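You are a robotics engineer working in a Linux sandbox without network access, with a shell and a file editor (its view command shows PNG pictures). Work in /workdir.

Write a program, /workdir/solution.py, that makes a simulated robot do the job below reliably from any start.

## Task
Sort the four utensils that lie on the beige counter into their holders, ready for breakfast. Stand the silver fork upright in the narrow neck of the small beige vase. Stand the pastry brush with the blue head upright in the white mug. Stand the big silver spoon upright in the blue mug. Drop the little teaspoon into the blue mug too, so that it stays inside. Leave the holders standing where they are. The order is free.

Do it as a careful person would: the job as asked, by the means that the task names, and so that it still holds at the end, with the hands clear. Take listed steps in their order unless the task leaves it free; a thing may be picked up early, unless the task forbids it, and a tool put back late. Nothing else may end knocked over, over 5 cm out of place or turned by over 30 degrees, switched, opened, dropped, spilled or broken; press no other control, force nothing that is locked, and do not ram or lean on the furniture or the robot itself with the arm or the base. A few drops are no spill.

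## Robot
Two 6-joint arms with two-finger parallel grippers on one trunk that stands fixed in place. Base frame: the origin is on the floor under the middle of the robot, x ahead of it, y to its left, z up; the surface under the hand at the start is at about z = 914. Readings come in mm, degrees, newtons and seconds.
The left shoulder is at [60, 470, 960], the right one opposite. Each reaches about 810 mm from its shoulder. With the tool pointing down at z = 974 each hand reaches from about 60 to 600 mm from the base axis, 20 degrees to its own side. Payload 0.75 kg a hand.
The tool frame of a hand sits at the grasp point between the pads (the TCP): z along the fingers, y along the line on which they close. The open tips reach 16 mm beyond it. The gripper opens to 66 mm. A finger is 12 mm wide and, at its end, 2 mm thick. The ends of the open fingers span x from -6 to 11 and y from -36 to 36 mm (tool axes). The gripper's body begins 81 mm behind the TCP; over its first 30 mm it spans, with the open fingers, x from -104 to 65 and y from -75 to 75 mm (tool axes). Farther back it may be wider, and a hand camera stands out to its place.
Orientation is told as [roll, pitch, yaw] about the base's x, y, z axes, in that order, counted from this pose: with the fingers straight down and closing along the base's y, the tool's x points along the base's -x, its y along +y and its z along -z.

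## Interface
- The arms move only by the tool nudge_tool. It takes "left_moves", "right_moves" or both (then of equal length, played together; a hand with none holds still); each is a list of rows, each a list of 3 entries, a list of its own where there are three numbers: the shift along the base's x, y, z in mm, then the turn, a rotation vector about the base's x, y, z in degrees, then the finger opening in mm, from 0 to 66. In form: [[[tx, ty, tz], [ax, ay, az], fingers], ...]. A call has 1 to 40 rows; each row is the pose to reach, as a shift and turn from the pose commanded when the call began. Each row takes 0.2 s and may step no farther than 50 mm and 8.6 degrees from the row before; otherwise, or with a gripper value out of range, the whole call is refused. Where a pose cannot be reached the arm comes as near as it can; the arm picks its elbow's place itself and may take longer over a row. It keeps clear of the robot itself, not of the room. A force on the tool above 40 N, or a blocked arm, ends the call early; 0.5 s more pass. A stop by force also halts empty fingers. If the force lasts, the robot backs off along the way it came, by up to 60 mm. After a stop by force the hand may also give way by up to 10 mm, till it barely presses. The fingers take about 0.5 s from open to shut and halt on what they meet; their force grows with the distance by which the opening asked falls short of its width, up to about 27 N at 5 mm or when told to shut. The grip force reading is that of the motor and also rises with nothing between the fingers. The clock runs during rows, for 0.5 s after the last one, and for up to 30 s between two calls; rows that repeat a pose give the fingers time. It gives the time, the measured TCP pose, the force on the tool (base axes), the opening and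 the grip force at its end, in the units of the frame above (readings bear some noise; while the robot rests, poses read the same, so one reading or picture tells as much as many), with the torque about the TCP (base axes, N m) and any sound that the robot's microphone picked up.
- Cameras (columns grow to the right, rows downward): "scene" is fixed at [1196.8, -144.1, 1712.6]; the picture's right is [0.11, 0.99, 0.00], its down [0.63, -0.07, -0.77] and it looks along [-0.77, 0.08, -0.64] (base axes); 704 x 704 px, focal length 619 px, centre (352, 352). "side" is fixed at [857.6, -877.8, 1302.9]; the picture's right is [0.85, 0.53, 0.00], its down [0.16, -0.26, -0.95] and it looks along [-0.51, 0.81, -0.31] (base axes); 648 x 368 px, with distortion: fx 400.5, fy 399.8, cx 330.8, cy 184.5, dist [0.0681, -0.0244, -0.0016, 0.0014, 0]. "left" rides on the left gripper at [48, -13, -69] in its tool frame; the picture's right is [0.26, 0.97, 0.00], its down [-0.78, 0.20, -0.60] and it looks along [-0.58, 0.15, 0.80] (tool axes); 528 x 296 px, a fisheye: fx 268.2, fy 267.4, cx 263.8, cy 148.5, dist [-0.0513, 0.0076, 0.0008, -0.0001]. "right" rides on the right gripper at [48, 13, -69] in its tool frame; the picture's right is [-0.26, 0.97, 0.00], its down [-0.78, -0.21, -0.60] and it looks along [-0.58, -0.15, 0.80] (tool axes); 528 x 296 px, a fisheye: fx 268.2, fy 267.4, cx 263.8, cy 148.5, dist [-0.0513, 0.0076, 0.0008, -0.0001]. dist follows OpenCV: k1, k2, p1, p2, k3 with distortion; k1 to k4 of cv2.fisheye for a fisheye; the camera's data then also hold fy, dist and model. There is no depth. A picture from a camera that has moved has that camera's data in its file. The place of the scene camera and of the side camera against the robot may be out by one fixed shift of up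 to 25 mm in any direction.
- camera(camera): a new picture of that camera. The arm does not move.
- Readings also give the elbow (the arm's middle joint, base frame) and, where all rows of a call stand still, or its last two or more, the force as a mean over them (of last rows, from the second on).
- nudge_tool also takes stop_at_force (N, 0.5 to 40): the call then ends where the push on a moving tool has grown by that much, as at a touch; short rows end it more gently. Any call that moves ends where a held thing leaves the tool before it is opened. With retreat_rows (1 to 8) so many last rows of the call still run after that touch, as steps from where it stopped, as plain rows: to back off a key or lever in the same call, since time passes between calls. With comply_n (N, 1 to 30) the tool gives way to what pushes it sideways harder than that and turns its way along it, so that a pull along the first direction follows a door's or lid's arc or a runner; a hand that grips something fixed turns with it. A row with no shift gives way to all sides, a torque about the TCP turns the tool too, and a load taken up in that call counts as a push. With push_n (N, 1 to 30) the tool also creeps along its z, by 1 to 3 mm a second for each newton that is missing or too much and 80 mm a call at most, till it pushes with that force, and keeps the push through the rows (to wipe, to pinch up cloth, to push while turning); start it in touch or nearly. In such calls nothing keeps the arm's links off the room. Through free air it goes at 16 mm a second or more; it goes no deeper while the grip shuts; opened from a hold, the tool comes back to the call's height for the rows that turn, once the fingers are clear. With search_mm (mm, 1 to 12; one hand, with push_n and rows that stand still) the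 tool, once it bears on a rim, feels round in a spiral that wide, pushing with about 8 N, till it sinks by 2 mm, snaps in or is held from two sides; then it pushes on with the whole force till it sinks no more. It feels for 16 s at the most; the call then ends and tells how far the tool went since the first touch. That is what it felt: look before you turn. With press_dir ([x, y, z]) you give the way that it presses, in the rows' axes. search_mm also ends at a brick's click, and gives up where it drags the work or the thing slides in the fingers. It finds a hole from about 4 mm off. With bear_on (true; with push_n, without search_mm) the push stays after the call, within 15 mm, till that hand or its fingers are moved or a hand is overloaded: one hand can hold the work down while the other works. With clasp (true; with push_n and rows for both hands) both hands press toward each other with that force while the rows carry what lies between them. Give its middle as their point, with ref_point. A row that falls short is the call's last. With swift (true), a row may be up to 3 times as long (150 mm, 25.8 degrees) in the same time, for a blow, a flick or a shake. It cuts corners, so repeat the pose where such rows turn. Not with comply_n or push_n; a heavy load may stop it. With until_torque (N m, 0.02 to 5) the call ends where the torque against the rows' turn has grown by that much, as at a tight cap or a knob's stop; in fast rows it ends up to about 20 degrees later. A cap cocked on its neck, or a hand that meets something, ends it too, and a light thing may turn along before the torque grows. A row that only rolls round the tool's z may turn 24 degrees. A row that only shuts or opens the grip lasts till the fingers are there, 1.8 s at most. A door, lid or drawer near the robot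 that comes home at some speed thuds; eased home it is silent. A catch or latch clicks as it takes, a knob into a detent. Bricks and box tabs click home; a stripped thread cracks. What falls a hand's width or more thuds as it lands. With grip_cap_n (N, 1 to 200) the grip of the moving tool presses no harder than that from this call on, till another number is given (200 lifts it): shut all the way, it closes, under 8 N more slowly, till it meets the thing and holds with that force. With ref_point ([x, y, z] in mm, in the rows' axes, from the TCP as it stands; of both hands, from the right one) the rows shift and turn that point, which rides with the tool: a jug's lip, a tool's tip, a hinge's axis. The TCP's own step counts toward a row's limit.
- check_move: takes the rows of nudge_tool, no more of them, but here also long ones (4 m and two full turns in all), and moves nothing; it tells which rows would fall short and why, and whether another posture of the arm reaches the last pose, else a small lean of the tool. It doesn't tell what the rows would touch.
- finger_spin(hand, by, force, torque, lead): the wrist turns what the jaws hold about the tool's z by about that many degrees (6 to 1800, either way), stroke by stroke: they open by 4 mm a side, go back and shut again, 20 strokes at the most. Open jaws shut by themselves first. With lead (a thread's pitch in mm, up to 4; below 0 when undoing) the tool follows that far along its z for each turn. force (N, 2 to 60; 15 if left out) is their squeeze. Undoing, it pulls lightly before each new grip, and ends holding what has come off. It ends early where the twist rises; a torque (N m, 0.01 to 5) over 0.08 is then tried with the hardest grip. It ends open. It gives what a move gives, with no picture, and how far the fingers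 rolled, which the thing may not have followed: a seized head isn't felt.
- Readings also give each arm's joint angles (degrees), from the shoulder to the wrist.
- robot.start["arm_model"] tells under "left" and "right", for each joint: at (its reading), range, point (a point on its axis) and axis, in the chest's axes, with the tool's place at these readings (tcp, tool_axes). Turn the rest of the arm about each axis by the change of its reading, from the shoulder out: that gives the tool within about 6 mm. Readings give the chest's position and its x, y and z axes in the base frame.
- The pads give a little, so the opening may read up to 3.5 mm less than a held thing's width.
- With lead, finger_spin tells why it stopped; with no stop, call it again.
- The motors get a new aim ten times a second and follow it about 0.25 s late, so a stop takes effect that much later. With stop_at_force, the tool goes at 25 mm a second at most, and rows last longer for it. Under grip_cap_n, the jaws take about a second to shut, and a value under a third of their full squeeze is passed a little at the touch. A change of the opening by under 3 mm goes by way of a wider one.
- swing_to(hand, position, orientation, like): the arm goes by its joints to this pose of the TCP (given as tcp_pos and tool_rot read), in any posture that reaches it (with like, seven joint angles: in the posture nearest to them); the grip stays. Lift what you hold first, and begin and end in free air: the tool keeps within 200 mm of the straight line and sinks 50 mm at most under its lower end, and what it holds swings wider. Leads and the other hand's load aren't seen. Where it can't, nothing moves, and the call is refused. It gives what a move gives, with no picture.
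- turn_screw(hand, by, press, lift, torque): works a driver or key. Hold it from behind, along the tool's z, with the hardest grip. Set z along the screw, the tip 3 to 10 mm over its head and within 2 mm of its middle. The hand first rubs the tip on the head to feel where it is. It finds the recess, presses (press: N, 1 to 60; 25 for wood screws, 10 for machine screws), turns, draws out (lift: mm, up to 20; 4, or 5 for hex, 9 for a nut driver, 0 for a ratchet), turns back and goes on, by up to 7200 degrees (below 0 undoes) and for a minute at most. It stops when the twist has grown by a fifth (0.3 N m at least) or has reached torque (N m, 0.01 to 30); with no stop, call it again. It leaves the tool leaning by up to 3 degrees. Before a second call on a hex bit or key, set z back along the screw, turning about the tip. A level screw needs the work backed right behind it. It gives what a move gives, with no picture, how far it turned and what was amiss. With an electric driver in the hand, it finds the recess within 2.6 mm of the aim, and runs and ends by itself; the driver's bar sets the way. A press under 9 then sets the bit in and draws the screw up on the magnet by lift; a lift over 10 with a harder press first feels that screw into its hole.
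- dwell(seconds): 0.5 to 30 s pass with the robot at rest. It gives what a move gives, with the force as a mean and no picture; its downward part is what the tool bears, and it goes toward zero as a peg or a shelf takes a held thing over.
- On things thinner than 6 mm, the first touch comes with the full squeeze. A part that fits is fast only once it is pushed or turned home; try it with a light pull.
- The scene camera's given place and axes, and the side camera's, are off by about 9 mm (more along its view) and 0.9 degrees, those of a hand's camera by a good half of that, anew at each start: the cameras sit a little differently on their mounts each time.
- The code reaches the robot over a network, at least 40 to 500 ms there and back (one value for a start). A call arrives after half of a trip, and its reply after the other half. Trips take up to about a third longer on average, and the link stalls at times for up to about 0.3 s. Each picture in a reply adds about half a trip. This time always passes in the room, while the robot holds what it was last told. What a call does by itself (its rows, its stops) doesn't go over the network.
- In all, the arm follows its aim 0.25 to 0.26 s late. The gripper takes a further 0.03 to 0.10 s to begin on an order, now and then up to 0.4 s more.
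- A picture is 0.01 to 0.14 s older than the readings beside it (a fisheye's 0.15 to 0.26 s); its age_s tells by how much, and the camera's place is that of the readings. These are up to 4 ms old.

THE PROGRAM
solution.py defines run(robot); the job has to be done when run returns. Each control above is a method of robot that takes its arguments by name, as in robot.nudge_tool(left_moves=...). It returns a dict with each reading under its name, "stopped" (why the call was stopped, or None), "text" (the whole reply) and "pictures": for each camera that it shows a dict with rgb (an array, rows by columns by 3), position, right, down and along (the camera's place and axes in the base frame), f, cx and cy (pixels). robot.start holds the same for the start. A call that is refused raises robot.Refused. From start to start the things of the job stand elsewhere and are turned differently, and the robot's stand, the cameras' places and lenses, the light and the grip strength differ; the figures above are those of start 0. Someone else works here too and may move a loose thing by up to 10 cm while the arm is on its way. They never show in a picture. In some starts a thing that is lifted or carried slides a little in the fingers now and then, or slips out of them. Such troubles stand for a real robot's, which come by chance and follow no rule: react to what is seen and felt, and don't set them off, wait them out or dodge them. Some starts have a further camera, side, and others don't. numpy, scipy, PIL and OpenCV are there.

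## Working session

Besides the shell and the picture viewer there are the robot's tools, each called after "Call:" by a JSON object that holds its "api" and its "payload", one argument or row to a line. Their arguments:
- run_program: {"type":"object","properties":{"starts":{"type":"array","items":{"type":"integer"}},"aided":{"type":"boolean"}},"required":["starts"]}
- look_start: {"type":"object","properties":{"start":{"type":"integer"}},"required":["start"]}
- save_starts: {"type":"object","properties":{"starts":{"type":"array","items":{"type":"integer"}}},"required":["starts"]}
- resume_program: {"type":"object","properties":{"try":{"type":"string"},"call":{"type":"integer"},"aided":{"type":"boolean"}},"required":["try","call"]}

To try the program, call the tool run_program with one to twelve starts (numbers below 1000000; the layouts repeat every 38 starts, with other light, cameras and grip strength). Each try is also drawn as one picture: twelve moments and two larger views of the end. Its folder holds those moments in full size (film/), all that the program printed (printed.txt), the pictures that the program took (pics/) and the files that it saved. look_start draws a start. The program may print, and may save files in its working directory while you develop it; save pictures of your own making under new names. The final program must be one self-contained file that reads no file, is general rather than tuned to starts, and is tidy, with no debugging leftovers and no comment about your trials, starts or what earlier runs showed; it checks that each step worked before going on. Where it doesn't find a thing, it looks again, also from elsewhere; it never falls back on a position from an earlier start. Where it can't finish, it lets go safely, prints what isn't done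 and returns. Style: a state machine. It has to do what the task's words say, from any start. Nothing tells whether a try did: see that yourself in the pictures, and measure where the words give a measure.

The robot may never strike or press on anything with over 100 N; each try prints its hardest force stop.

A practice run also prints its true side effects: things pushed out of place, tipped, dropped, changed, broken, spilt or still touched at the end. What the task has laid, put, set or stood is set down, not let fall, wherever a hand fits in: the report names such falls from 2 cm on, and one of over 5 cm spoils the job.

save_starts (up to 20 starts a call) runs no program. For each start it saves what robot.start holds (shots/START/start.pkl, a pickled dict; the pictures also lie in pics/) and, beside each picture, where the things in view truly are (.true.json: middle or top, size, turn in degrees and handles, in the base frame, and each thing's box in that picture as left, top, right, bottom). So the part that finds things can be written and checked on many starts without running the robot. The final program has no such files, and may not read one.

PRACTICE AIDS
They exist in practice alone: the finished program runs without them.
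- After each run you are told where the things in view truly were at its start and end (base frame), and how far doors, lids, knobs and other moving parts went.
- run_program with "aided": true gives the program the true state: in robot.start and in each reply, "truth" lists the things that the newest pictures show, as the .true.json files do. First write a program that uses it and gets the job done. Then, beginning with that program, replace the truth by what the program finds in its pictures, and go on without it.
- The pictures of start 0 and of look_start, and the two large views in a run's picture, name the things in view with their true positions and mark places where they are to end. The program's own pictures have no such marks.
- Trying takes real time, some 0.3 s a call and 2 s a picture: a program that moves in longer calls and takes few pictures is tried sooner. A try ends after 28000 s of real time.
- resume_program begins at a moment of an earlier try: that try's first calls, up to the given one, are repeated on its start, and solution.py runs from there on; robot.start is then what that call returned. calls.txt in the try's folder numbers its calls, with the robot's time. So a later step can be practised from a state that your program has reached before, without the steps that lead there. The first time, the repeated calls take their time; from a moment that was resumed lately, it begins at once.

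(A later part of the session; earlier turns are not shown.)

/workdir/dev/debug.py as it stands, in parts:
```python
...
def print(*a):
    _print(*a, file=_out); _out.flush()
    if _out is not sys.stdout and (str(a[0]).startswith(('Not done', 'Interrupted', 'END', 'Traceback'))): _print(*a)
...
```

View /workdir/tmp/m.png

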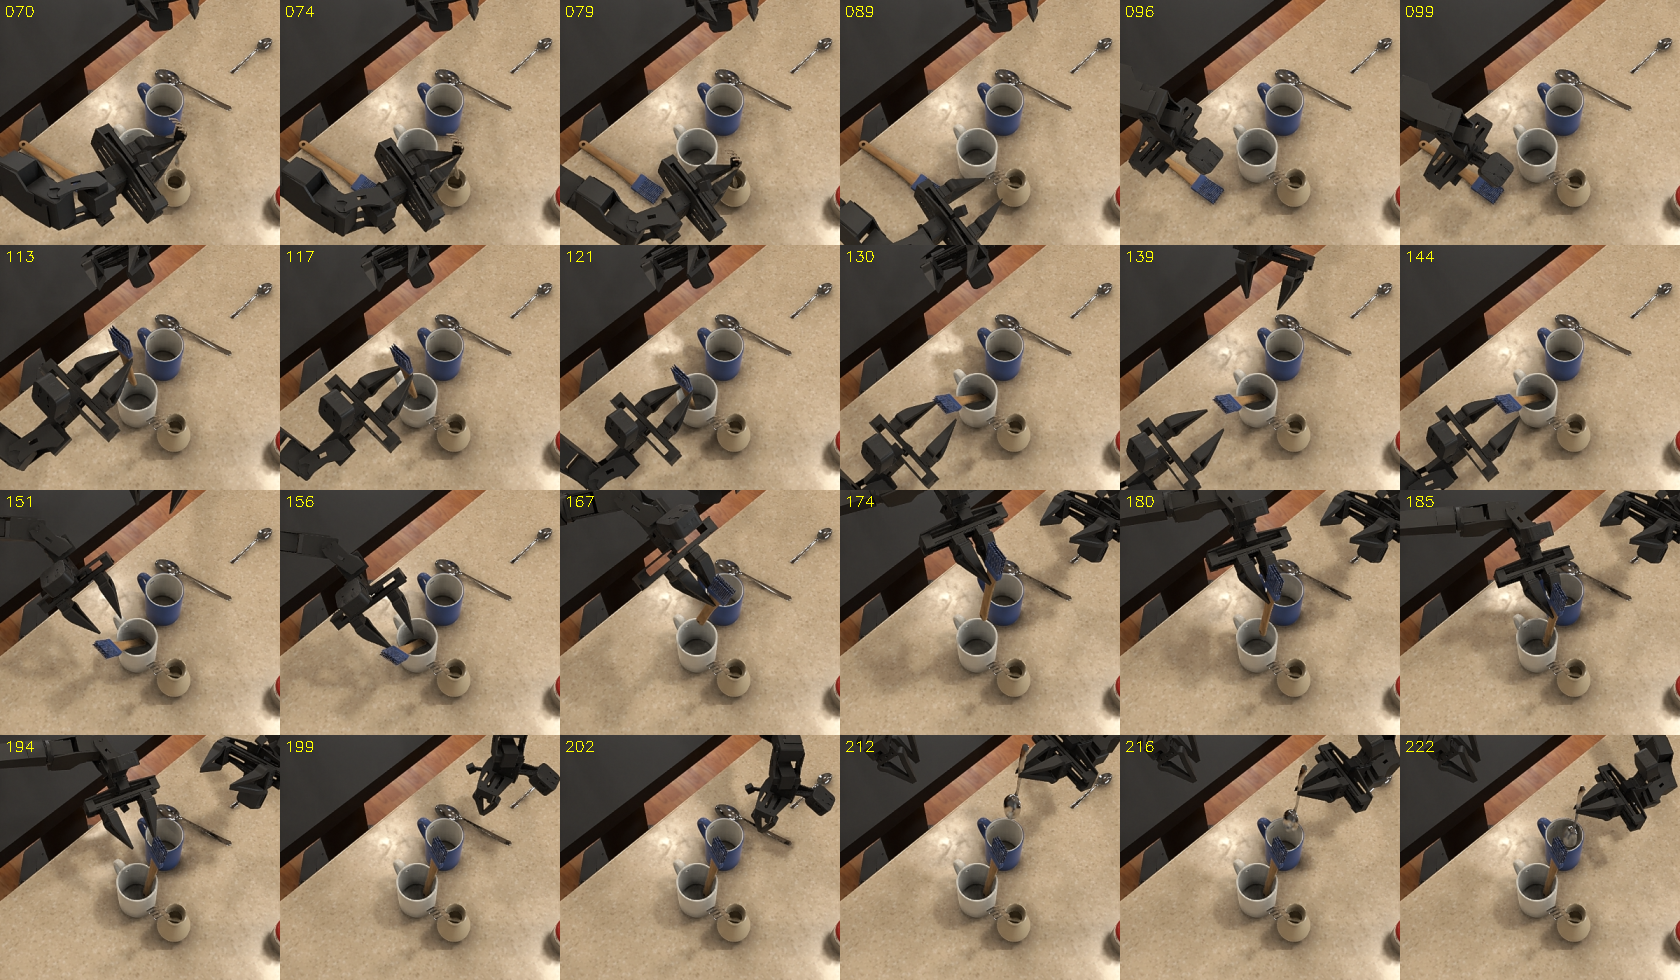

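Call:
{"api": "run_program", "payload": {
  "starts": [306,309,312,315,318,321,324,327,330,333,336,339]
}}

```text
start 306: the program ran to its end; ended at 581 s after 246 calls; force stops 0; side effects: none; picture: runs/028_start306/film.png
truly, at the start (base frame, mm): spoon middle [643.0, 269.0, 923.0], turned 164.0 degrees; mug middle [493.0, 98.0, 961.0], turned -67.0 degrees; fork middle [429.0, -290.0, 925.0], turned -110.0 degrees; small vase middle [615.0, 122.0, 959.0], turned 148.0 degrees; pastry brush middle [609.0, -154.0, 920.0], turned 169.0 degrees; mug middle [422.0, -61.0, 961.0], turned 162.0 degrees; teaspoon middle [487.0, 350.0, 921.0], turned -118.0 degrees
truly, at the end (base frame, mm): spoon middle [493.0, 144.0, 1013.0], turned -101.0 degrees; mug middle [493.0, 98.0, 961.0], turned -67.0 degrees; fork middle [620.0, 104.0, 1008.0], turned -79.0 degrees; small vase middle [615.0, 122.0, 959.0], turned 148.0 degrees; pastry brush middle [433.0, -36.0, 1024.0], turned 95.0 degrees; mug middle [422.0, -61.0, 961.0], turned 162.0 degrees; teaspoon middle [460.0, 105.0, 988.0], turned 18.0 degrees
truly, parts that move: dial turns from 0 (shut) to 355 (open) degrees: 0 at the start, 0 to 0 on the way, 0 at the end; utensil drawer slides from 0 (shut) to 380 (open) mm: 0 at the start, 0 to 0 on the way, 0 at the end; cutlery drawer slides from 0 (shut) to 380 (open) mm: 0 at the start, 0 to 0 on the way, 0 at the end
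Interrupted in grasp: stopped in row 1 (left hand): the held thing left the tool; the commanded pose is now the measured one

start 309: the program ran to its end; ended at 454 s after 193 calls; force stops 0; side effects: none; picture: runs/028_start309/film.png
truly, at the start (base frame, mm): spoon middle [427.0, 148.0, 923.0], turned 5.0 degrees; mug middle [447.0, 64.0, 961.0], turned -1.0 degrees; fork middle [449.0, -303.0, 925.0], turned 45.0 degrees; small vase middle [617.0, 21.0, 959.0], turned -6.0 degrees; pastry brush middle [438.0, -170.0, 920.0], turned 0.0 degrees; mug middle [394.0, -71.0, 961.0], turned 94.0 degrees; teaspoon middle [439.0, 351.0, 921.0], turned -58.0 degrees
truly, at the end (base frame, mm): spoon middle [429.0, 93.0, 1013.0], turned -91.0 degrees; mug middle [446.0, 64.0, 961.0], turned 1.0 degrees; fork middle [610.0, 3.0, 1008.0], turned -107.0 degrees; small vase middle [617.0, 21.0, 959.0], turned -6.0 degrees; pastry brush middle [423.0, -106.0, 1024.0], turned -26.0 degrees; mug middle [394.0, -71.0, 961.0], turned 94.0 degrees; teaspoon middle [450.0, 52.0, 987.0], turned -172.0 degrees
truly, parts that move: dial turns from 0 (shut) to 355 (open) degrees: 0 at the start, 0 to 0 on the way, 0 at the end; utensil drawer slides from 0 (shut) to 380 (open) mm: 0 at the start, 0 to 0 on the way, 0 at the end; cutlery drawer slides from 0 (shut) to 380 (open) mm: 0 at the start, 0 to 0 on the way, 0 at the end

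start 312: the program ran to its end; ended at 436 s after 196 calls; force stops 0; side effects: none; picture: runs/028_start312/film.png
truly, at the start (base frame, mm): spoon middle [594.0, 186.0, 923.0], turned 3.0 degrees; mug middle [412.0, 96.0, 961.0], turned -173.0 degrees; fork middle [417.0, -257.0, 925.0], turned -54.0 degrees; small vase middle [590.0, -2.0, 959.0], turned 46.0 degrees; pastry brush middle [500.0, -134.0, 920.0], turned 0.0 degrees; mug middle [447.0, -54.0, 961.0], turned 8.0 degrees; teaspoon middle [476.0, 349.0, 921.0], turned -60.0 degrees
truly, at the end (base frame, mm): spoon middle [430.0, 128.0, 1013.0], turned -93.0 degrees; mug middle [412.0, 96.0, 961.0], turned -172.0 degrees; fork middle [586.0, -21.0, 1014.0], turned -79.0 degrees; small vase middle [590.0, -2.0, 959.0], turned 46.0 degrees; pastry brush middle [400.0, -42.0, 1024.0], turned 172.0 degrees; mug middle [447.0, -54.0, 961.0], turned 8.0 degrees; teaspoon middle [453.0, 98.0, 985.0], turned -141.0 degrees
truly, parts that move: dial turns from 0 (shut) to 355 (open) degrees: 0 at the start, 0 to 0 on the way, 0 at the end; utensil drawer slides from 0 (shut) to 380 (open) mm: 0 at the start, 0 to 0 on the way, 0 at the end; cutlery drawer slides from 0 (shut) to 380 (open) mm: 0 at the start, 0 to 0 on the way, 0 at the end

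start 315: the program ran to its end; ended at 436 s after 193 calls; force stops 0; side effects: none; picture: runs/028_start315/film.png
truly, at the start (base frame, mm): spoon middle [500.0, 264.0, 923.0], turned 0.0 degrees; mug middle [469.0, 184.0, 961.0], turned 2.0 degrees; fork middle [527.0, -242.0, 925.0], turned -69.0 degrees; small vase middle [685.0, 151.0, 959.0], turned -172.0 degrees; pastry brush middle [513.0, -84.0, 920.0], turned -3.0 degrees; mug middle [379.0, 21.0, 961.0], turned -73.0 degrees; teaspoon middle [418.0, 389.0, 921.0], turned -28.0 degrees
truly, at the end (base frame, mm): spoon middle [442.0, 212.0, 1013.0], turned -69.0 degrees; mug middle [469.0, 184.0, 961.0], turned 2.0 degrees; fork middle [699.0, 138.0, 1014.0], turned -58.0 degrees; small vase middle [685.0, 151.0, 959.0], turned -172.0 degrees; pastry brush middle [341.0, 31.0, 1023.0], turned -169.0 degrees; mug middle [379.0, 21.0, 961.0], turned -73.0 degrees; teaspoon middle [475.0, 180.0, 986.0], turned -159.0 degrees
truly, parts that move: dial turns from 0 (shut) to 355 (open) degrees: 0 at the start, 0 to 0 on the way, 0 at the end; cutlery drawer slides from 0 (shut) to 380 (open) mm: 0 at the start, 0 to 0 on the way, 0 at the end; utensil drawer slides from 0 (shut) to 380 (open) mm: 0 at the start, 0 to 0 on the way, 0 at the end
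The spoon is in the blue mug, but leans by 30 degrees.

start 318: the program ran to its end; ended at 408 s after 181 calls; force stops 0; side effects: none; picture: runs/028_start318/film.png
truly, at the start (base frame, mm): spoon middle [466.0, 139.0, 923.0], turned 179.0 degrees; mug middle [408.0, 37.0, 961.0], turned 136.0 degrees; fork middle [404.0, -304.0, 925.0], turned -48.0 degrees; small vase middle [577.0, 14.0, 959.0], turned -114.0 degrees; pastry brush middle [418.0, -170.0, 920.0], turned 0.0 degrees; mug middle [441.0, -92.0, 961.0], turned 7.0 degrees; teaspoon middle [490.0, 226.0, 921.0], turned 176.0 degrees
truly, at the end (base frame, mm): spoon middle [478.0, 46.0, 1014.0], turned -106.0 degrees; mug middle [461.0, 29.0, 961.0], turned 136.0 degrees; fork middle [573.0, -5.0, 1008.0], turned -97.0 degrees; small vase middle [577.0, 14.0, 959.0], turned -114.0 degrees; pastry brush middle [415.0, -61.0, 1024.0], turned 112.0 degrees; mug middle [440.0, -91.0, 961.0], turned 6.0 degrees; teaspoon middle [463.0, -9.0, 989.0], turned 57.0 degrees
truly, parts that move: dial turns from 0 (shut) to 355 (open) degrees: 0 at the start, 0 to 0 on the way, 0 at the end; utensil drawer slides from 0 (shut) to 380 (open) mm: 0 at the start, 0 to 0 on the way, 0 at the end; cutlery drawer slides from 0 (shut) to 380 (open) mm: 0 at the start, 0 to 0 on the way, 0 at the end

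start 321: the program ran to its end; ended at 562 s after 204 calls; force stops 0; side effects: none; picture: runs/028_start321/film.png
truly, at the start (base frame, mm): spoon middle [475.0, 326.0, 923.0], turned -75.0 degrees; mug middle [354.0, 135.0, 961.0], turned -160.0 degrees; fork middle [372.0, -303.0, 925.0], turned -42.0 degrees; small vase middle [631.0, 34.0, 959.0], turned -32.0 degrees; pastry brush middle [407.0, -77.0, 920.0], turned -179.0 degrees; mug middle [412.0, 1.0, 961.0], turned 180.0 degrees; teaspoon middle [556.0, 342.0, 921.0], turned -91.0 degrees
truly, at the end (base frame, mm): spoon middle [379.0, 170.0, 1013.0], turned -101.0 degrees; mug middle [354.0, 135.0, 961.0], turned -160.0 degrees; fork middle [623.0, 17.0, 1008.0], turned -111.0 degrees; small vase middle [631.0, 34.0, 959.0], turned -32.0 degrees; pastry brush middle [436.0, -32.0, 1024.0], turned -68.0 degrees; mug middle [412.0, 1.0, 961.0], turned -180.0 degrees; teaspoon middle [348.0, 125.0, 989.0], turned 31.0 degrees
truly, parts that move: dial turns from 0 (shut) to 355 (open) degrees: 0 at the start, 0 to 0 on the way, 0 at the end; towel drawer slides from 0 (shut) to 380 (open) mm: 0 at the start, 0 to 0 on the way, 0 at the end; utensil drawer slides from 0 (shut) to 380 (open) mm: 0 at the start, 0 to 0 on the way, 0 at the end; cutlery drawer slides from 0 (shut) to 380 (open) mm: 0 at the start, 0 to 0 on the way, 0 at the end
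Interrupted in grasp: stopped in row 1 (left hand): the held thing left the tool; the commanded pose is now the measured one

start 324: the program ran to its end; ended at 465 s after 188 calls; force stops 0; side effects: none; picture: runs/028_start324/film.png
truly, at the start (base frame, mm): spoon middle [527.0, 142.0, 923.0], turned -11.0 degrees; mug middle [315.0, 104.0, 961.0], turned 177.0 degrees; fork middle [585.0, -311.0, 925.0], turned 173.0 degrees; small vase middle [576.0, -128.0, 959.0], turned 142.0 degrees; pastry brush middle [414.0, -168.0, 920.0], turned -167.0 degrees; mug middle [408.0, -42.0, 961.0], turned 22.0 degrees; teaspoon middle [473.0, 345.0, 921.0], turned -142.0 degrees; cutlery drawer middle [486.0, 472.0, 751.0], slid to 0.0 (shut 0.0, open 380.0)
truly, at the end (base frame, mm): spoon middle [337.0, 133.0, 1013.0], turned -99.0 degrees; mug middle [315.0, 104.0, 961.0], turned 178.0 degrees; fork middle [572.0, -147.0, 1012.0], turned -102.0 degrees; small vase middle [576.0, -128.0, 959.0], turned 142.0 degrees; pastry brush middle [395.0, -83.0, 1022.0], turned -83.0 degrees; mug middle [408.0, -42.0, 961.0], turned 23.0 degrees; teaspoon middle [352.0, 100.0, 983.0], turned -153.0 degrees; cutlery drawer middle [486.0, 472.0, 751.0], slid to 0.0 (shut 0.0, open 380.0); towel drawer middle [486.0, -543.0, 751.0], slid to 0.0 (shut 0.0, open 380.0)
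truly, parts that move: cutlery drawer slides from 0 (shut) to 380 (open) mm: 0 at the start, 0 to 0 on the way, 0 at the end; dial turns from 0 (shut) to 355 (open) degrees: 0 at the start, 0 to 0 on the way, 0 at the end; utensil drawer slides from 0 (shut) to 380 (open) mm: 0 at the start, 0 to 0 on the way, 0 at the end; towel drawer slides from 0 (shut) to 380 (open) mm: 0 at the start, 0 to 0 on the way, 0 at the end

start 327: the program ran to its end; ended at 446 s after 178 calls; force stops 0; side effects: none; picture: runs/028_start327/film.png
truly, at the start (base frame, mm): spoon middle [450.0, 204.0, 923.0], turned 0.0 degrees; mug middle [330.0, 93.0, 961.0], turned -170.0 degrees; fork middle [381.0, -288.0, 925.0], turned 40.0 degrees; small vase middle [485.0, 114.0, 959.0], turned -128.0 degrees; pastry brush middle [474.0, -140.0, 920.0], turned -5.0 degrees; mug middle [420.0, -34.0, 961.0], turned -38.0 degrees; teaspoon middle [465.0, 316.0, 921.0], turned 158.0 degrees
truly, at the end (base frame, mm): spoon middle [353.0, 126.0, 1013.0], turned -102.0 degrees; mug middle [330.0, 93.0, 961.0], turned -170.0 degrees; fork middle [469.0, 105.0, 1008.0], turned -148.0 degrees; small vase middle [485.0, 114.0, 959.0], turned -128.0 degrees; pastry brush middle [372.0, -22.0, 1023.0], turned 178.0 degrees; mug middle [420.0, -34.0, 961.0], turned -38.0 degrees; teaspoon middle [367.0, 78.0, 987.0], turned 157.0 degrees; cutlery drawer middle [486.0, 472.0, 751.0], slid to 0.0 (shut 0.0, open 380.0)
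truly, parts that move: dial turns from 0 (shut) to 355 (open) degrees: 0 at the start, 0 to 0 on the way, 0 at the end; utensil drawer slides from 0 (shut) to 380 (open) mm: 0 at the start, 0 to 0 on the way, 0 at the end; cutlery drawer slides from 0 (shut) to 380 (open) mm: 0 at the start, 0 to 0 on the way, 0 at the end

start 330: the program ran to its end; ended at 1244 s after 472 calls; force stops 0; side effects: mug tipped; mug was pushed out of place; picture: runs/028_start330/film.png
truly, at the start (base frame, mm): spoon middle [565.0, 67.0, 923.0], turned -167.0 degrees; mug middle [659.0, -51.0, 961.0], turned 88.0 degrees; fork middle [644.0, -454.0, 925.0], turned 75.0 degrees; small vase middle [678.0, -172.0, 959.0], turned -100.0 degrees; pastry brush middle [700.0, -293.0, 920.0], turned -5.0 degrees; mug middle [514.0, -159.0, 961.0], turned 109.0 degrees; teaspoon middle [529.0, 261.0, 921.0], turned -86.0 degrees
truly, at the end (base frame, mm): spoon middle [738.0, 49.0, 925.0], turned -105.0 degrees; mug middle [712.0, 1.0, 945.0], turned 143.0 degrees; fork middle [671.0, -189.0, 1008.0], turned -108.0 degrees; small vase middle [678.0, -172.0, 959.0], turned -100.0 degrees; pastry brush middle [497.0, -154.0, 1024.0], turned 145.0 degrees; mug middle [514.0, -159.0, 961.0], turned 109.0 degrees; teaspoon middle [382.0, 521.0, 921.0], turned 75.0 degrees
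truly, parts that move: dial turns from 0 (shut) to 355 (open) degrees: 0 at the start, 0 to 0 on the way, 0 at the end; utensil drawer slides from 0 (shut) to 380 (open) mm: 0 at the start, 0 to 0 on the way, 0 at the end; cutlery drawer slides from 0 (shut) to 380 (open) mm: 0 at the start, 0 to 0 on the way, 0 at the end
Interrupted in grasp: stopped in row 9 (right hand): the held thing left the tool; the commanded pose is now the measured one
Interrupted in recover: stopped in row 1 (right hand): the held thing left the tool; the commanded pose is now the measured one
Interrupted in lower: the arm fell short
Interrupted in set_down: the arm fell short
Not done: the teaspoon is not seen in the blue mug.

start 333: the program ran to its end; ended at 432 s after 186 calls; force stops 0; side effects: none; picture: runs/028_start333/film.png
truly, at the start (base frame, mm): spoon middle [438.0, 171.0, 923.0], turned 0.0 degrees; mug middle [412.0, 98.0, 961.0], turned 180.0 degrees; fork middle [523.0, -253.0, 925.0], turned -26.0 degrees; small vase middle [549.0, 87.0, 959.0], turned 19.0 degrees; pastry brush middle [410.0, -140.0, 920.0], turned 173.0 degrees; mug middle [375.0, -10.0, 961.0], turned -161.0 degrees; teaspoon middle [482.0, 263.0, 921.0], turned 151.0 degrees
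truly, at the end (base frame, mm): spoon middle [424.0, 128.0, 1013.0], turned -73.0 degrees; mug middle [412.0, 98.0, 961.0], turned -180.0 degrees; fork middle [546.0, 68.0, 1008.0], turned -104.0 degrees; small vase middle [549.0, 87.0, 959.0], turned 19.0 degrees; pastry brush middle [409.0, -33.0, 1023.0], turned -64.0 degrees; mug middle [375.0, -10.0, 961.0], turned -161.0 degrees; teaspoon middle [425.0, 72.0, 987.0], turned 53.0 degrees
truly, parts that move: dial turns from 0 (shut) to 355 (open) degrees: 0 at the start, 0 to 0 on the way, 0 at the end; utensil drawer slides from 0 (shut) to 380 (open) mm: 0 at the start, 0 to 0 on the way, 0 at the end
The spoon is in the blue mug, but leans by 34 degrees.

start 336: the program ran to its end; ended at 518 s after 222 calls; force stops 0; side effects: none; picture: runs/028_start336/film.png
truly, at the start (base frame, mm): spoon middle [508.0, 357.0, 923.0], turned -154.0 degrees; mug middle [481.0, 116.0, 961.0], turned -46.0 degrees; fork middle [584.0, -309.0, 925.0], turned -39.0 degrees; small vase middle [704.0, 149.0, 959.0], turned -25.0 degrees; pastry brush middle [546.0, -124.0, 920.0], turned 180.0 degrees; mug middle [520.0, -18.0, 961.0], turned 165.0 degrees; teaspoon middle [671.0, 330.0, 921.0], turned 91.0 degrees; towel drawer middle [486.0, -493.0, 751.0], slid to 0.0 (shut 0.0, open 380.0)
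truly, at the end (base frame, mm): spoon middle [440.0, 117.0, 1014.0], turned 23.0 degrees; mug middle [481.0, 116.0, 961.0], turned -45.0 degrees; fork middle [693.0, 160.0, 1011.0], turned 108.0 degrees; small vase middle [704.0, 149.0, 959.0], turned -25.0 degrees; pastry brush middle [526.0, -54.0, 1023.0], turned -109.0 degrees; mug middle [520.0, -18.0, 961.0], turned 165.0 degrees; teaspoon middle [480.0, 152.0, 987.0], turned -124.0 degrees; towel drawer middle [486.0, -493.0, 751.0], slid to 0.0 (shut 0.0, open 380.0); cutlery drawer middle [486.0, 522.0, 751.0], slid to 0.0 (shut 0.0, open 380.0)
truly, parts that move: towel drawer slides from 0 (shut) to 380 (open) mm: 0 at the start, 0 to 0 on the way, 0 at the end; dial turns from 0 (shut) to 355 (open) degrees: 0 at the start, 0 to 0 on the way, 0 at the end; utensil drawer slides from 0 (shut) to 380 (open) mm: 0 at the start, 0 to 0 on the way, 0 at the end; cutlery drawer slides from 0 (shut) to 380 (open) mm: 0 at the start, 0 to 0 on the way, 0 at the end

start 339: the program ran to its end; ended at 476 s after 209 calls; force stops 1, the hardest at 40 N; side effects: none; picture: runs/028_start339/film.png
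truly, at the start (base frame, mm): spoon middle [481.0, 147.0, 923.0], turned 171.0 degrees; mug middle [462.0, 32.0, 961.0], turned 180.0 degrees; fork middle [486.0, -373.0, 925.0], turned 56.0 degrees; small vase middle [598.0, 10.0, 959.0], turned 31.0 degrees; pastry brush middle [635.0, -204.0, 920.0], turned -75.0 degrees; mug middle [430.0, -87.0, 961.0], turned 82.0 degrees; teaspoon middle [502.0, 308.0, 921.0], turned -85.0 degrees
truly, at the end (base frame, mm): spoon middle [488.0, 61.0, 1013.0], turned -104.0 degrees; mug middle [462.0, 32.0, 961.0], turned 180.0 degrees; fork middle [589.0, -7.0, 1008.0], turned -117.0 degrees; small vase middle [598.0, 10.0, 959.0], turned 31.0 degrees; pastry brush middle [412.0, -133.0, 1023.0], turned -118.0 degrees; mug middle [430.0, -87.0, 961.0], turned 82.0 degrees; teaspoon middle [499.0, 14.0, 988.0], turned 153.0 degrees
truly, parts that move: utensil drawer slides from 0 (shut) to 380 (open) mm: 0 at the start, 0 to 0 on the way, 0 at the end; dial turns from 0 (shut) to 355 (open) degrees: 0 at the start, 0 to 0 on the way, 0 at the end
Interrupted in grasp: stopped in row 1 (right hand): the force on the tool passed its limit at 40 N (the readings are from after the stop); the commanded pose is now the measured one
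```

```bash
cd /workdir; cmp solution.py tmp/final_024.py && echo same; ls runs/028_start330/pics | grep png | sed 's/.png//' | tr '\n' ' '; echo; grep camera runs/028_start330/calls.txt | awk '{print $1":"$2}' | tr '\n' ' '
```

```text
same
000_left 000_right 000_scene 000_side 004_left 005_right 009_left 010_right 017_left 018_right 022_left 023_right 026_left 027_right 030_scene 033_scene 034_right 038_scene 039_right 053_scene 055_left 058_left 062_right 064_right 069_scene 070_right 072_scene 073_right 087_scene 088_left 091_scene 092_left 098_scene 099_left 110_scene 111_left 112_right 119_scene 120_left 123_scene 124_right 126_scene 127_right 142_scene 144_left 146_left 150_right 153_right 157_scene 158_right 160_scene 161_right 173_scene 174_left 176_scene 177_left 190_scene 191_right 196_scene 197_right 203_scene 204_right 214_scene 215_left 216_right 219_scene 220_left 222_scene 223_left 242_scene 243_left 246_scene 247_left 259_scene 260_right 265_scene 266_right 274_scene 275_right 285_scene 286_left 287_right 290_scene 291_left 293_scene 294_left 305_scene 306_right 310_scene 311_right 338_scene 339_left 342_scene 343_left 352_scene 353_right 357_scene 358_right 361_scene 362_right 374_scene 375_left 377_scene 378_left 389_scene 390_right 392_scene 393_right 395_scene 396_right 406_scene 407_left 409_scene 410_left 419_scene 420_right 422_scene 423_right 425_scene 426_right 436_scene 437_left 440_scene 441_left 451_scene 452_right 454_scene 455_right 457_scene 458_right 470_scene 471_left 474_scene 475_left 485_scene 486_right 488_scene 489_right 500_scene 501_left 502_right 
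3:9.2 4:9.5 7:20.6 8:21.0 12:35.4 13:35.7 16:46.8 17:47.2 19:50.7 20:51.1 22:57.8 24:92.2 25:92.6 28:100.0 29:100.5 40:122.2 42:127.8 44:131.2 47:143.2 49:148.4 52:172.9 53:173.3 55:180.9 56:181.3 68:213.6 69:214.0 72:221.3 73:221.7 79:233.1 80:233.4 90:251.6 91:251.9 92:252.3 97:281.1 98:281.5 101:295.4 102:295.9 104:302.4 105:302.8 119:328.4 121:334.4 123:338.2 126:349.6 129:360.9 132:386.2 133:386.6 135:392.7 136:393.1 147:423.0 148:423.4 150:429.1 151:429.5 163:467.2 164:467.6 169:477.3 170:477.6 176:489.6 177:489.9 187:508.6 188:508.9 189:509.3 192:522.7 193:523.2 195:530.1 196:530.6 214:572.7 215:573.1 218:581.2 219:581.6 230:613.2 231:613.6 236:623.6 237:624.0 245:638.6 246:639.0 256:657.6 257:658.0 258:658.4 261:678.6 262:679.0 264:685.5 265:685.9 276:716.3 277:716.7 281:723.8 282:724.3 308:796.0 309:796.4 312:804.8 313:805.3 322:833.0 323:833.4 327:851.5 328:851.9 331:869.5 332:870.0 344:908.7 345:909.1 347:913.7 348:914.2 359:945.3 360:945.7 362:950.7 363:951.1 365:956.1 366:956.5 376:990.5 377:991.0 379:998.0 380:998.5 389:1027.4 390:1027.8 392:1032.5 393:1033.0 395:1037.5 396:1037.9 406:1073.8 407:1074.2 410:1081.7 411:1082.1 421:1110.9 422:1111.3 424:1116.1 425:1116.5 427:1122.5 428:1122.9 440:1160.5 441:1161.0 444:1168.0 445:1168.4 455:1198.5 456:1198.9 458:1204.4 459:1204.8 470:1242.9 471:1243.3 472:1243.7 
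```

View /workdir/runs/028_start330/film.png

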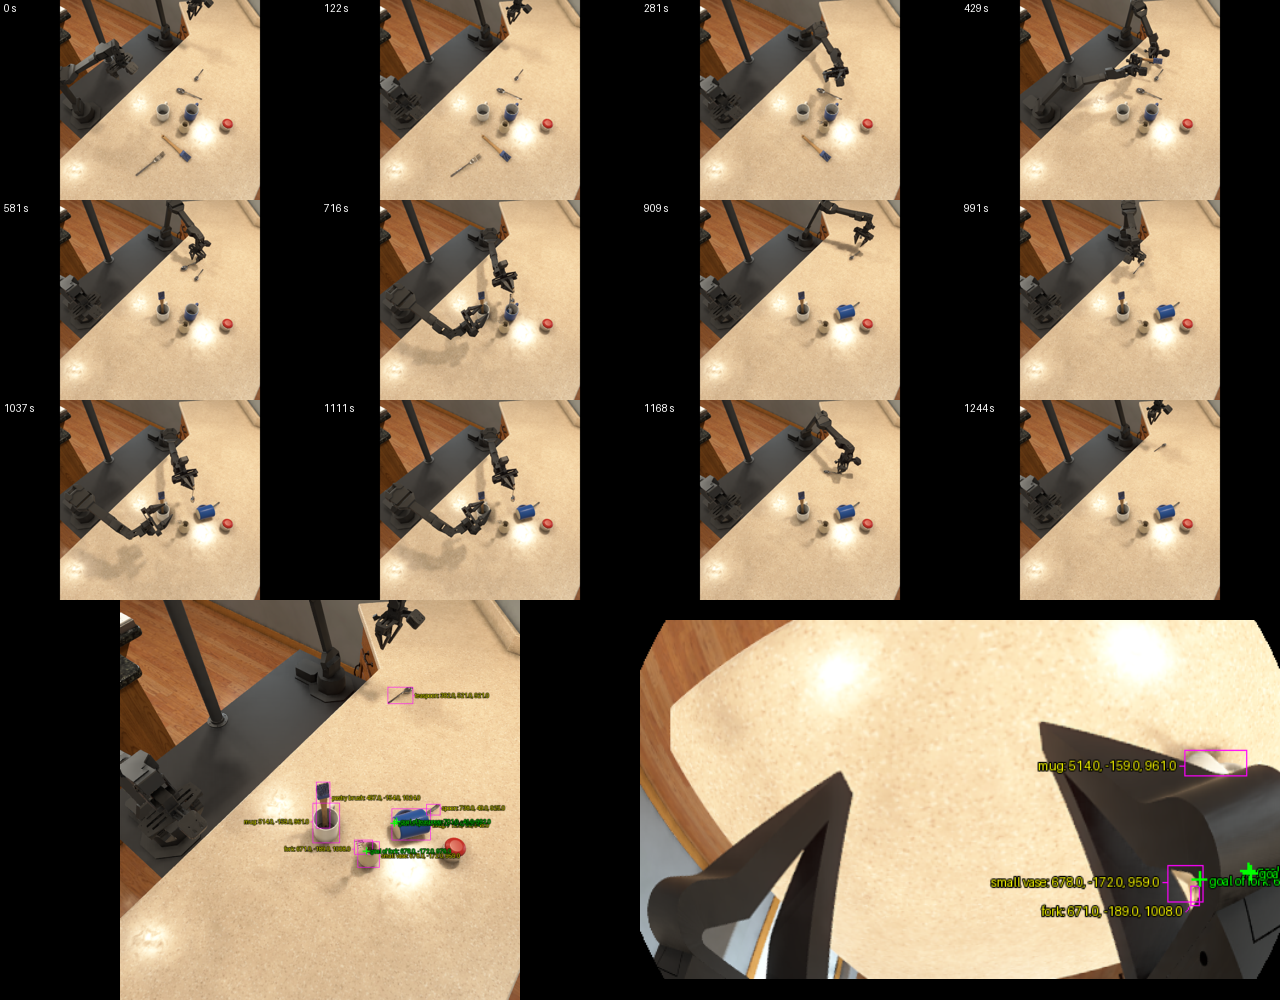

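```bash
cd /workdir; sed -n 256,312p runs/028_start330/calls.txt | tr '\n' '|'; python - <<'E'
import glob,cv2,numpy as np,json
d='/workdir/runs/028_start330/pics/'
ims=[]
for i in (285,286,287,305,306,310,311,338,339):
    f=glob.glob(d+f'{i:03d}_*.png')[0]
    im=cv2.imread(f)
    if 'scene' in f: im=cv2.resize(im[230:510,150:650],(528,296),interpolation=cv2.INTER_CUBIC)
    cv2.putText(im,f.split('/')[-1][:-4],(4,16),0,0.5,(0,255,255),1); ims.append(im)
while len(ims)%3: ims.append(np.zeros_like(ims[0]))
cv2.imwrite('/workdir/tmp/m.png',np.vstack([np.hstack(ims[i:i+3]) for i in range(0,len(ims),3)]))
E
```

```text
256 657.6 s camera|257 658.0 s camera|258 658.4 s camera|259 669.5 s nudge_tool|260 678.3 s nudge_tool|261 678.6 s camera|262 679.0 s camera|263 685.2 s nudge_tool|264 685.5 s camera|265 685.9 s camera|266 688.6 s nudge_tool|267 690.0 s nudge_tool|268 691.3 s nudge_tool|269 692.7 s nudge_tool|270 694.7 s nudge_tool|271 696.5 s nudge_tool|272 698.7 s nudge_tool|273 701.2 s nudge_tool|274 709.8 s nudge_tool|275 716.0 s nudge_tool|276 716.3 s camera|277 716.7 s camera|278 720.3 s nudge_tool|279 722.2 s nudge_tool|280 723.6 s nudge_tool|281 723.8 s camera|282 724.3 s camera|283 727.2 s nudge_tool|284 729.4 s nudge_tool|285 731.6 s nudge_tool|286 733.5 s nudge_tool|287 736.1 s nudge_tool|288 737.7 s nudge_tool|289 739.3 s nudge_tool|290 741.2 s nudge_tool|291 743.2 s nudge_tool|292 744.9 s nudge_tool|293 751.1 s nudge_tool|294 764.7 s nudge_tool|295 765.7 s nudge_tool|296 767.2 s nudge_tool|297 768.8 s nudge_tool|298 771.6 s nudge_tool|299 773.1 s nudge_tool|300 781.3 s nudge_tool|301 784.0 s nudge_tool|302 785.4 s nudge_tool|303 786.8 s nudge_tool|304 788.1 s nudge_tool|305 789.9 s nudge_tool|306 792.9 s nudge_tool|307 795.7 s nudge_tool|308 796.0 s camera|309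 796.4 s camera|310 803.2 s nudge_tool|311 804.6 s nudge_tool|312 804.8 s camera|
```

View /workdir/tmp/m.png

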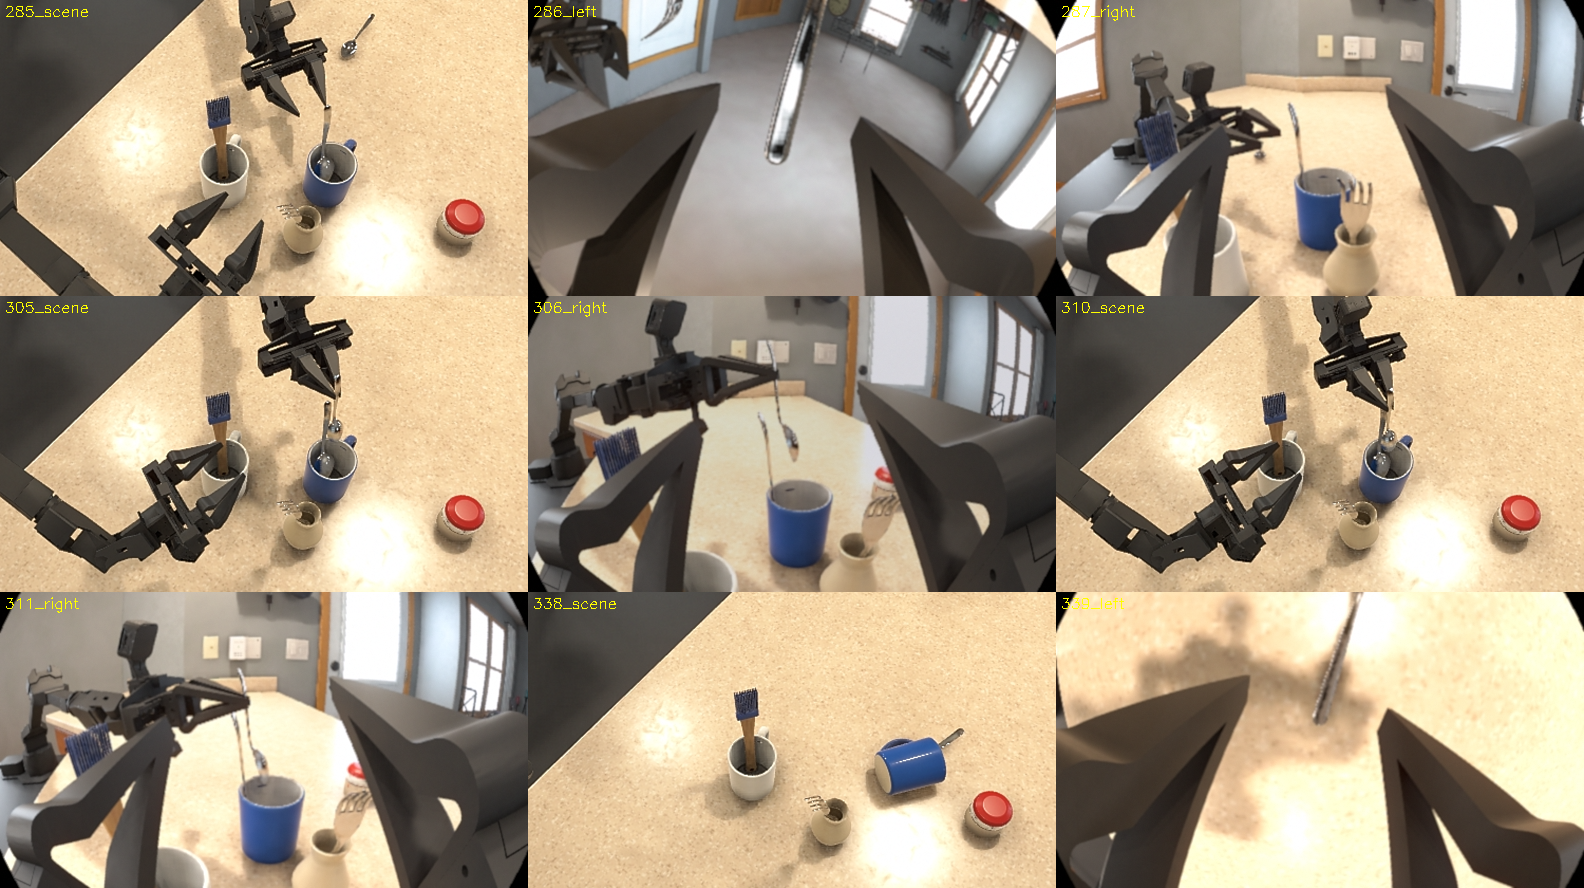

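```bash
cd /workdir; cat > solution.py <<'E'
def run(robot):
    for k in ("left_tcp_pos", "left_tool_rot", "left_contact_force", "left_grip_width", "left_joint angles", "stopped"):
        print(k, robot.start.get(k))
    robot.camera(camera="scene")
    robot.camera(camera="right")
E
```

```text
(no output)
```

Call:
{"api": "resume_program", "payload": {
  "try": "028_start330",
  "call": 282
}}

```text
start 330: the program ran to its end; ended at 722 s after 2 calls; force stops 0; side effects: none; picture: runs/029_start330/film.png
truly, at the start (base frame, mm): spoon middle [565.0, 67.0, 923.0], turned -167.0 degrees; mug middle [659.0, -51.0, 961.0], turned 88.0 degrees; fork middle [644.0, -454.0, 925.0], turned 75.0 degrees; small vase middle [678.0, -172.0, 959.0], turned -100.0 degrees; pastry brush middle [700.0, -293.0, 920.0], turned -5.0 degrees; mug middle [514.0, -159.0, 961.0], turned 109.0 degrees; teaspoon middle [529.0, 261.0, 921.0], turned -86.0 degrees
truly, at the end (base frame, mm): spoon middle [424.0, 309.0, 923.0], turned -108.0 degrees; mug middle [659.0, -51.0, 961.0], turned 88.0 degrees; fork middle [672.0, -190.0, 1008.0], turned -104.0 degrees; small vase middle [678.0, -172.0, 959.0], turned -100.0 degrees; pastry brush middle [690.0, -295.0, 920.0], turned -6.0 degrees; mug middle [514.0, -159.0, 961.0], turned 109.0 degrees; teaspoon middle [529.0, 261.0, 921.0], turned -86.0 degrees; dial middle [871.0, 0.0, 962.0], turned to 0.0 degrees (shut 0.0, open 355.0); kitchen timer middle [871.0, 0.0, 931.0], turned -90.0 degrees
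truly, parts that move: dial turns from 0 (shut) to 355 (open) degrees: 0 at the start, 0 to 0 on the way, 0 at the end; utensil drawer slides from 0 (shut) to 380 (open) mm: 0 at the start, 0 to 0 on the way, 0 at the end; cutlery drawer slides from 0 (shut) to 380 (open) mm: 0 at the start, 0 to 0 on the way, 0 at the end; towel drawer slides from 0 (shut) to 380 (open) mm: 0 at the start, 0 to 0 on the way, 0 at the end
left_tcp_pos [605.9, -57.6, 1132.3]
left_tool_rot [144.5, -80.1, -177.5]
left_contact_force [5.1, -3.6, 3.7]
left_grip_width 0.1
left_joint angles [47.7, 49.2, 0.0, 42.0, -123.1, 17.0, 116.4]
stopped None
```

Call:
{"api": "resume_program", "payload": {
  "try": "028_start330",
  "call": 287
}}

```text
start 330: the program ran to its end; ended at 734 s after 2 calls; force stops 0; side effects: none; picture: runs/030_start330/film.png
truly, at the start (base frame, mm): spoon middle [565.0, 67.0, 923.0], turned -167.0 degrees; mug middle [659.0, -51.0, 961.0], turned 88.0 degrees; fork middle [644.0, -454.0, 925.0], turned 75.0 degrees; small vase middle [678.0, -172.0, 959.0], turned -100.0 degrees; pastry brush middle [700.0, -293.0, 920.0], turned -5.0 degrees; mug middle [514.0, -159.0, 961.0], turned 109.0 degrees; teaspoon middle [529.0, 261.0, 921.0], turned -86.0 degrees
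truly, at the end (base frame, mm): spoon middle [424.0, 309.0, 923.0], turned -108.0 degrees; mug middle [659.0, -51.0, 961.0], turned 88.0 degrees; fork middle [672.0, -190.0, 1008.0], turned -104.0 degrees; small vase middle [678.0, -172.0, 959.0], turned -100.0 degrees; pastry brush middle [690.0, -295.0, 920.0], turned -6.0 degrees; mug middle [514.0, -159.0, 961.0], turned 109.0 degrees; teaspoon middle [529.0, 261.0, 921.0], turned -86.0 degrees; dial middle [871.0, 0.0, 962.0], turned to 0.0 degrees (shut 0.0, open 355.0); kitchen timer middle [871.0, 0.0, 931.0], turned -90.0 degrees
truly, parts that move: dial turns from 0 (shut) to 355 (open) degrees: 0 at the start, 0 to 0 on the way, 0 at the end
left_tcp_pos [608.6, -60.1, 1033.3]
left_tool_rot [137.4, -82.8, -173.0]
left_contact_force [0.1, -0.3, 5.6]
left_grip_width 0.0
left_joint angles [46.9, 53.4, 0.0, 51.2, -150.2, 22.7, 146.3]
stopped None
```

Call:
{"api": "resume_program", "payload": {
  "try": "028_start330",
  "call": 292
}}

```text
start 330: the program ran to its end; ended at 743 s after 2 calls; force stops 0; side effects: none; picture: runs/031_start330/film.png
truly, at the start (base frame, mm): spoon middle [565.0, 67.0, 923.0], turned -167.0 degrees; mug middle [659.0, -51.0, 961.0], turned 88.0 degrees; fork middle [644.0, -454.0, 925.0], turned 75.0 degrees; small vase middle [678.0, -172.0, 959.0], turned -100.0 degrees; pastry brush middle [700.0, -293.0, 920.0], turned -5.0 degrees; mug middle [514.0, -159.0, 961.0], turned 109.0 degrees; teaspoon middle [529.0, 261.0, 921.0], turned -86.0 degrees
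truly, at the end (base frame, mm): spoon middle [424.0, 309.0, 923.0], turned -108.0 degrees; mug middle [659.0, -51.0, 961.0], turned 88.0 degrees; fork middle [672.0, -190.0, 1008.0], turned -104.0 degrees; small vase middle [678.0, -172.0, 959.0], turned -100.0 degrees; pastry brush middle [690.0, -295.0, 920.0], turned -6.0 degrees; mug middle [514.0, -159.0, 961.0], turned 109.0 degrees; teaspoon middle [529.0, 261.0, 921.0], turned -86.0 degrees; dial middle [871.0, 0.0, 962.0], turned to 0.0 degrees (shut 0.0, open 355.0); kitchen timer middle [871.0, 0.0, 931.0], turned -90.0 degrees
truly, parts that move: dial turns from 0 (shut) to 355 (open) degrees: 0 at the start, 0 to 0 on the way, 0 at the end
left_tcp_pos [604.9, -52.7, 1120.2]
left_tool_rot [161.6, -77.2, 164.0]
left_contact_force [2.0, -2.6, -5.7]
left_grip_width 0.0
left_joint angles [46.9, 48.8, 0.0, 47.7, -147.1, 22.2, 142.4]
stopped None
```

```bash
cd /workdir; cp tmp/final_024.py solution.py; ls -t runs | head -4
```

```text
031_start330
030_start330
029_start330
028_start330
```

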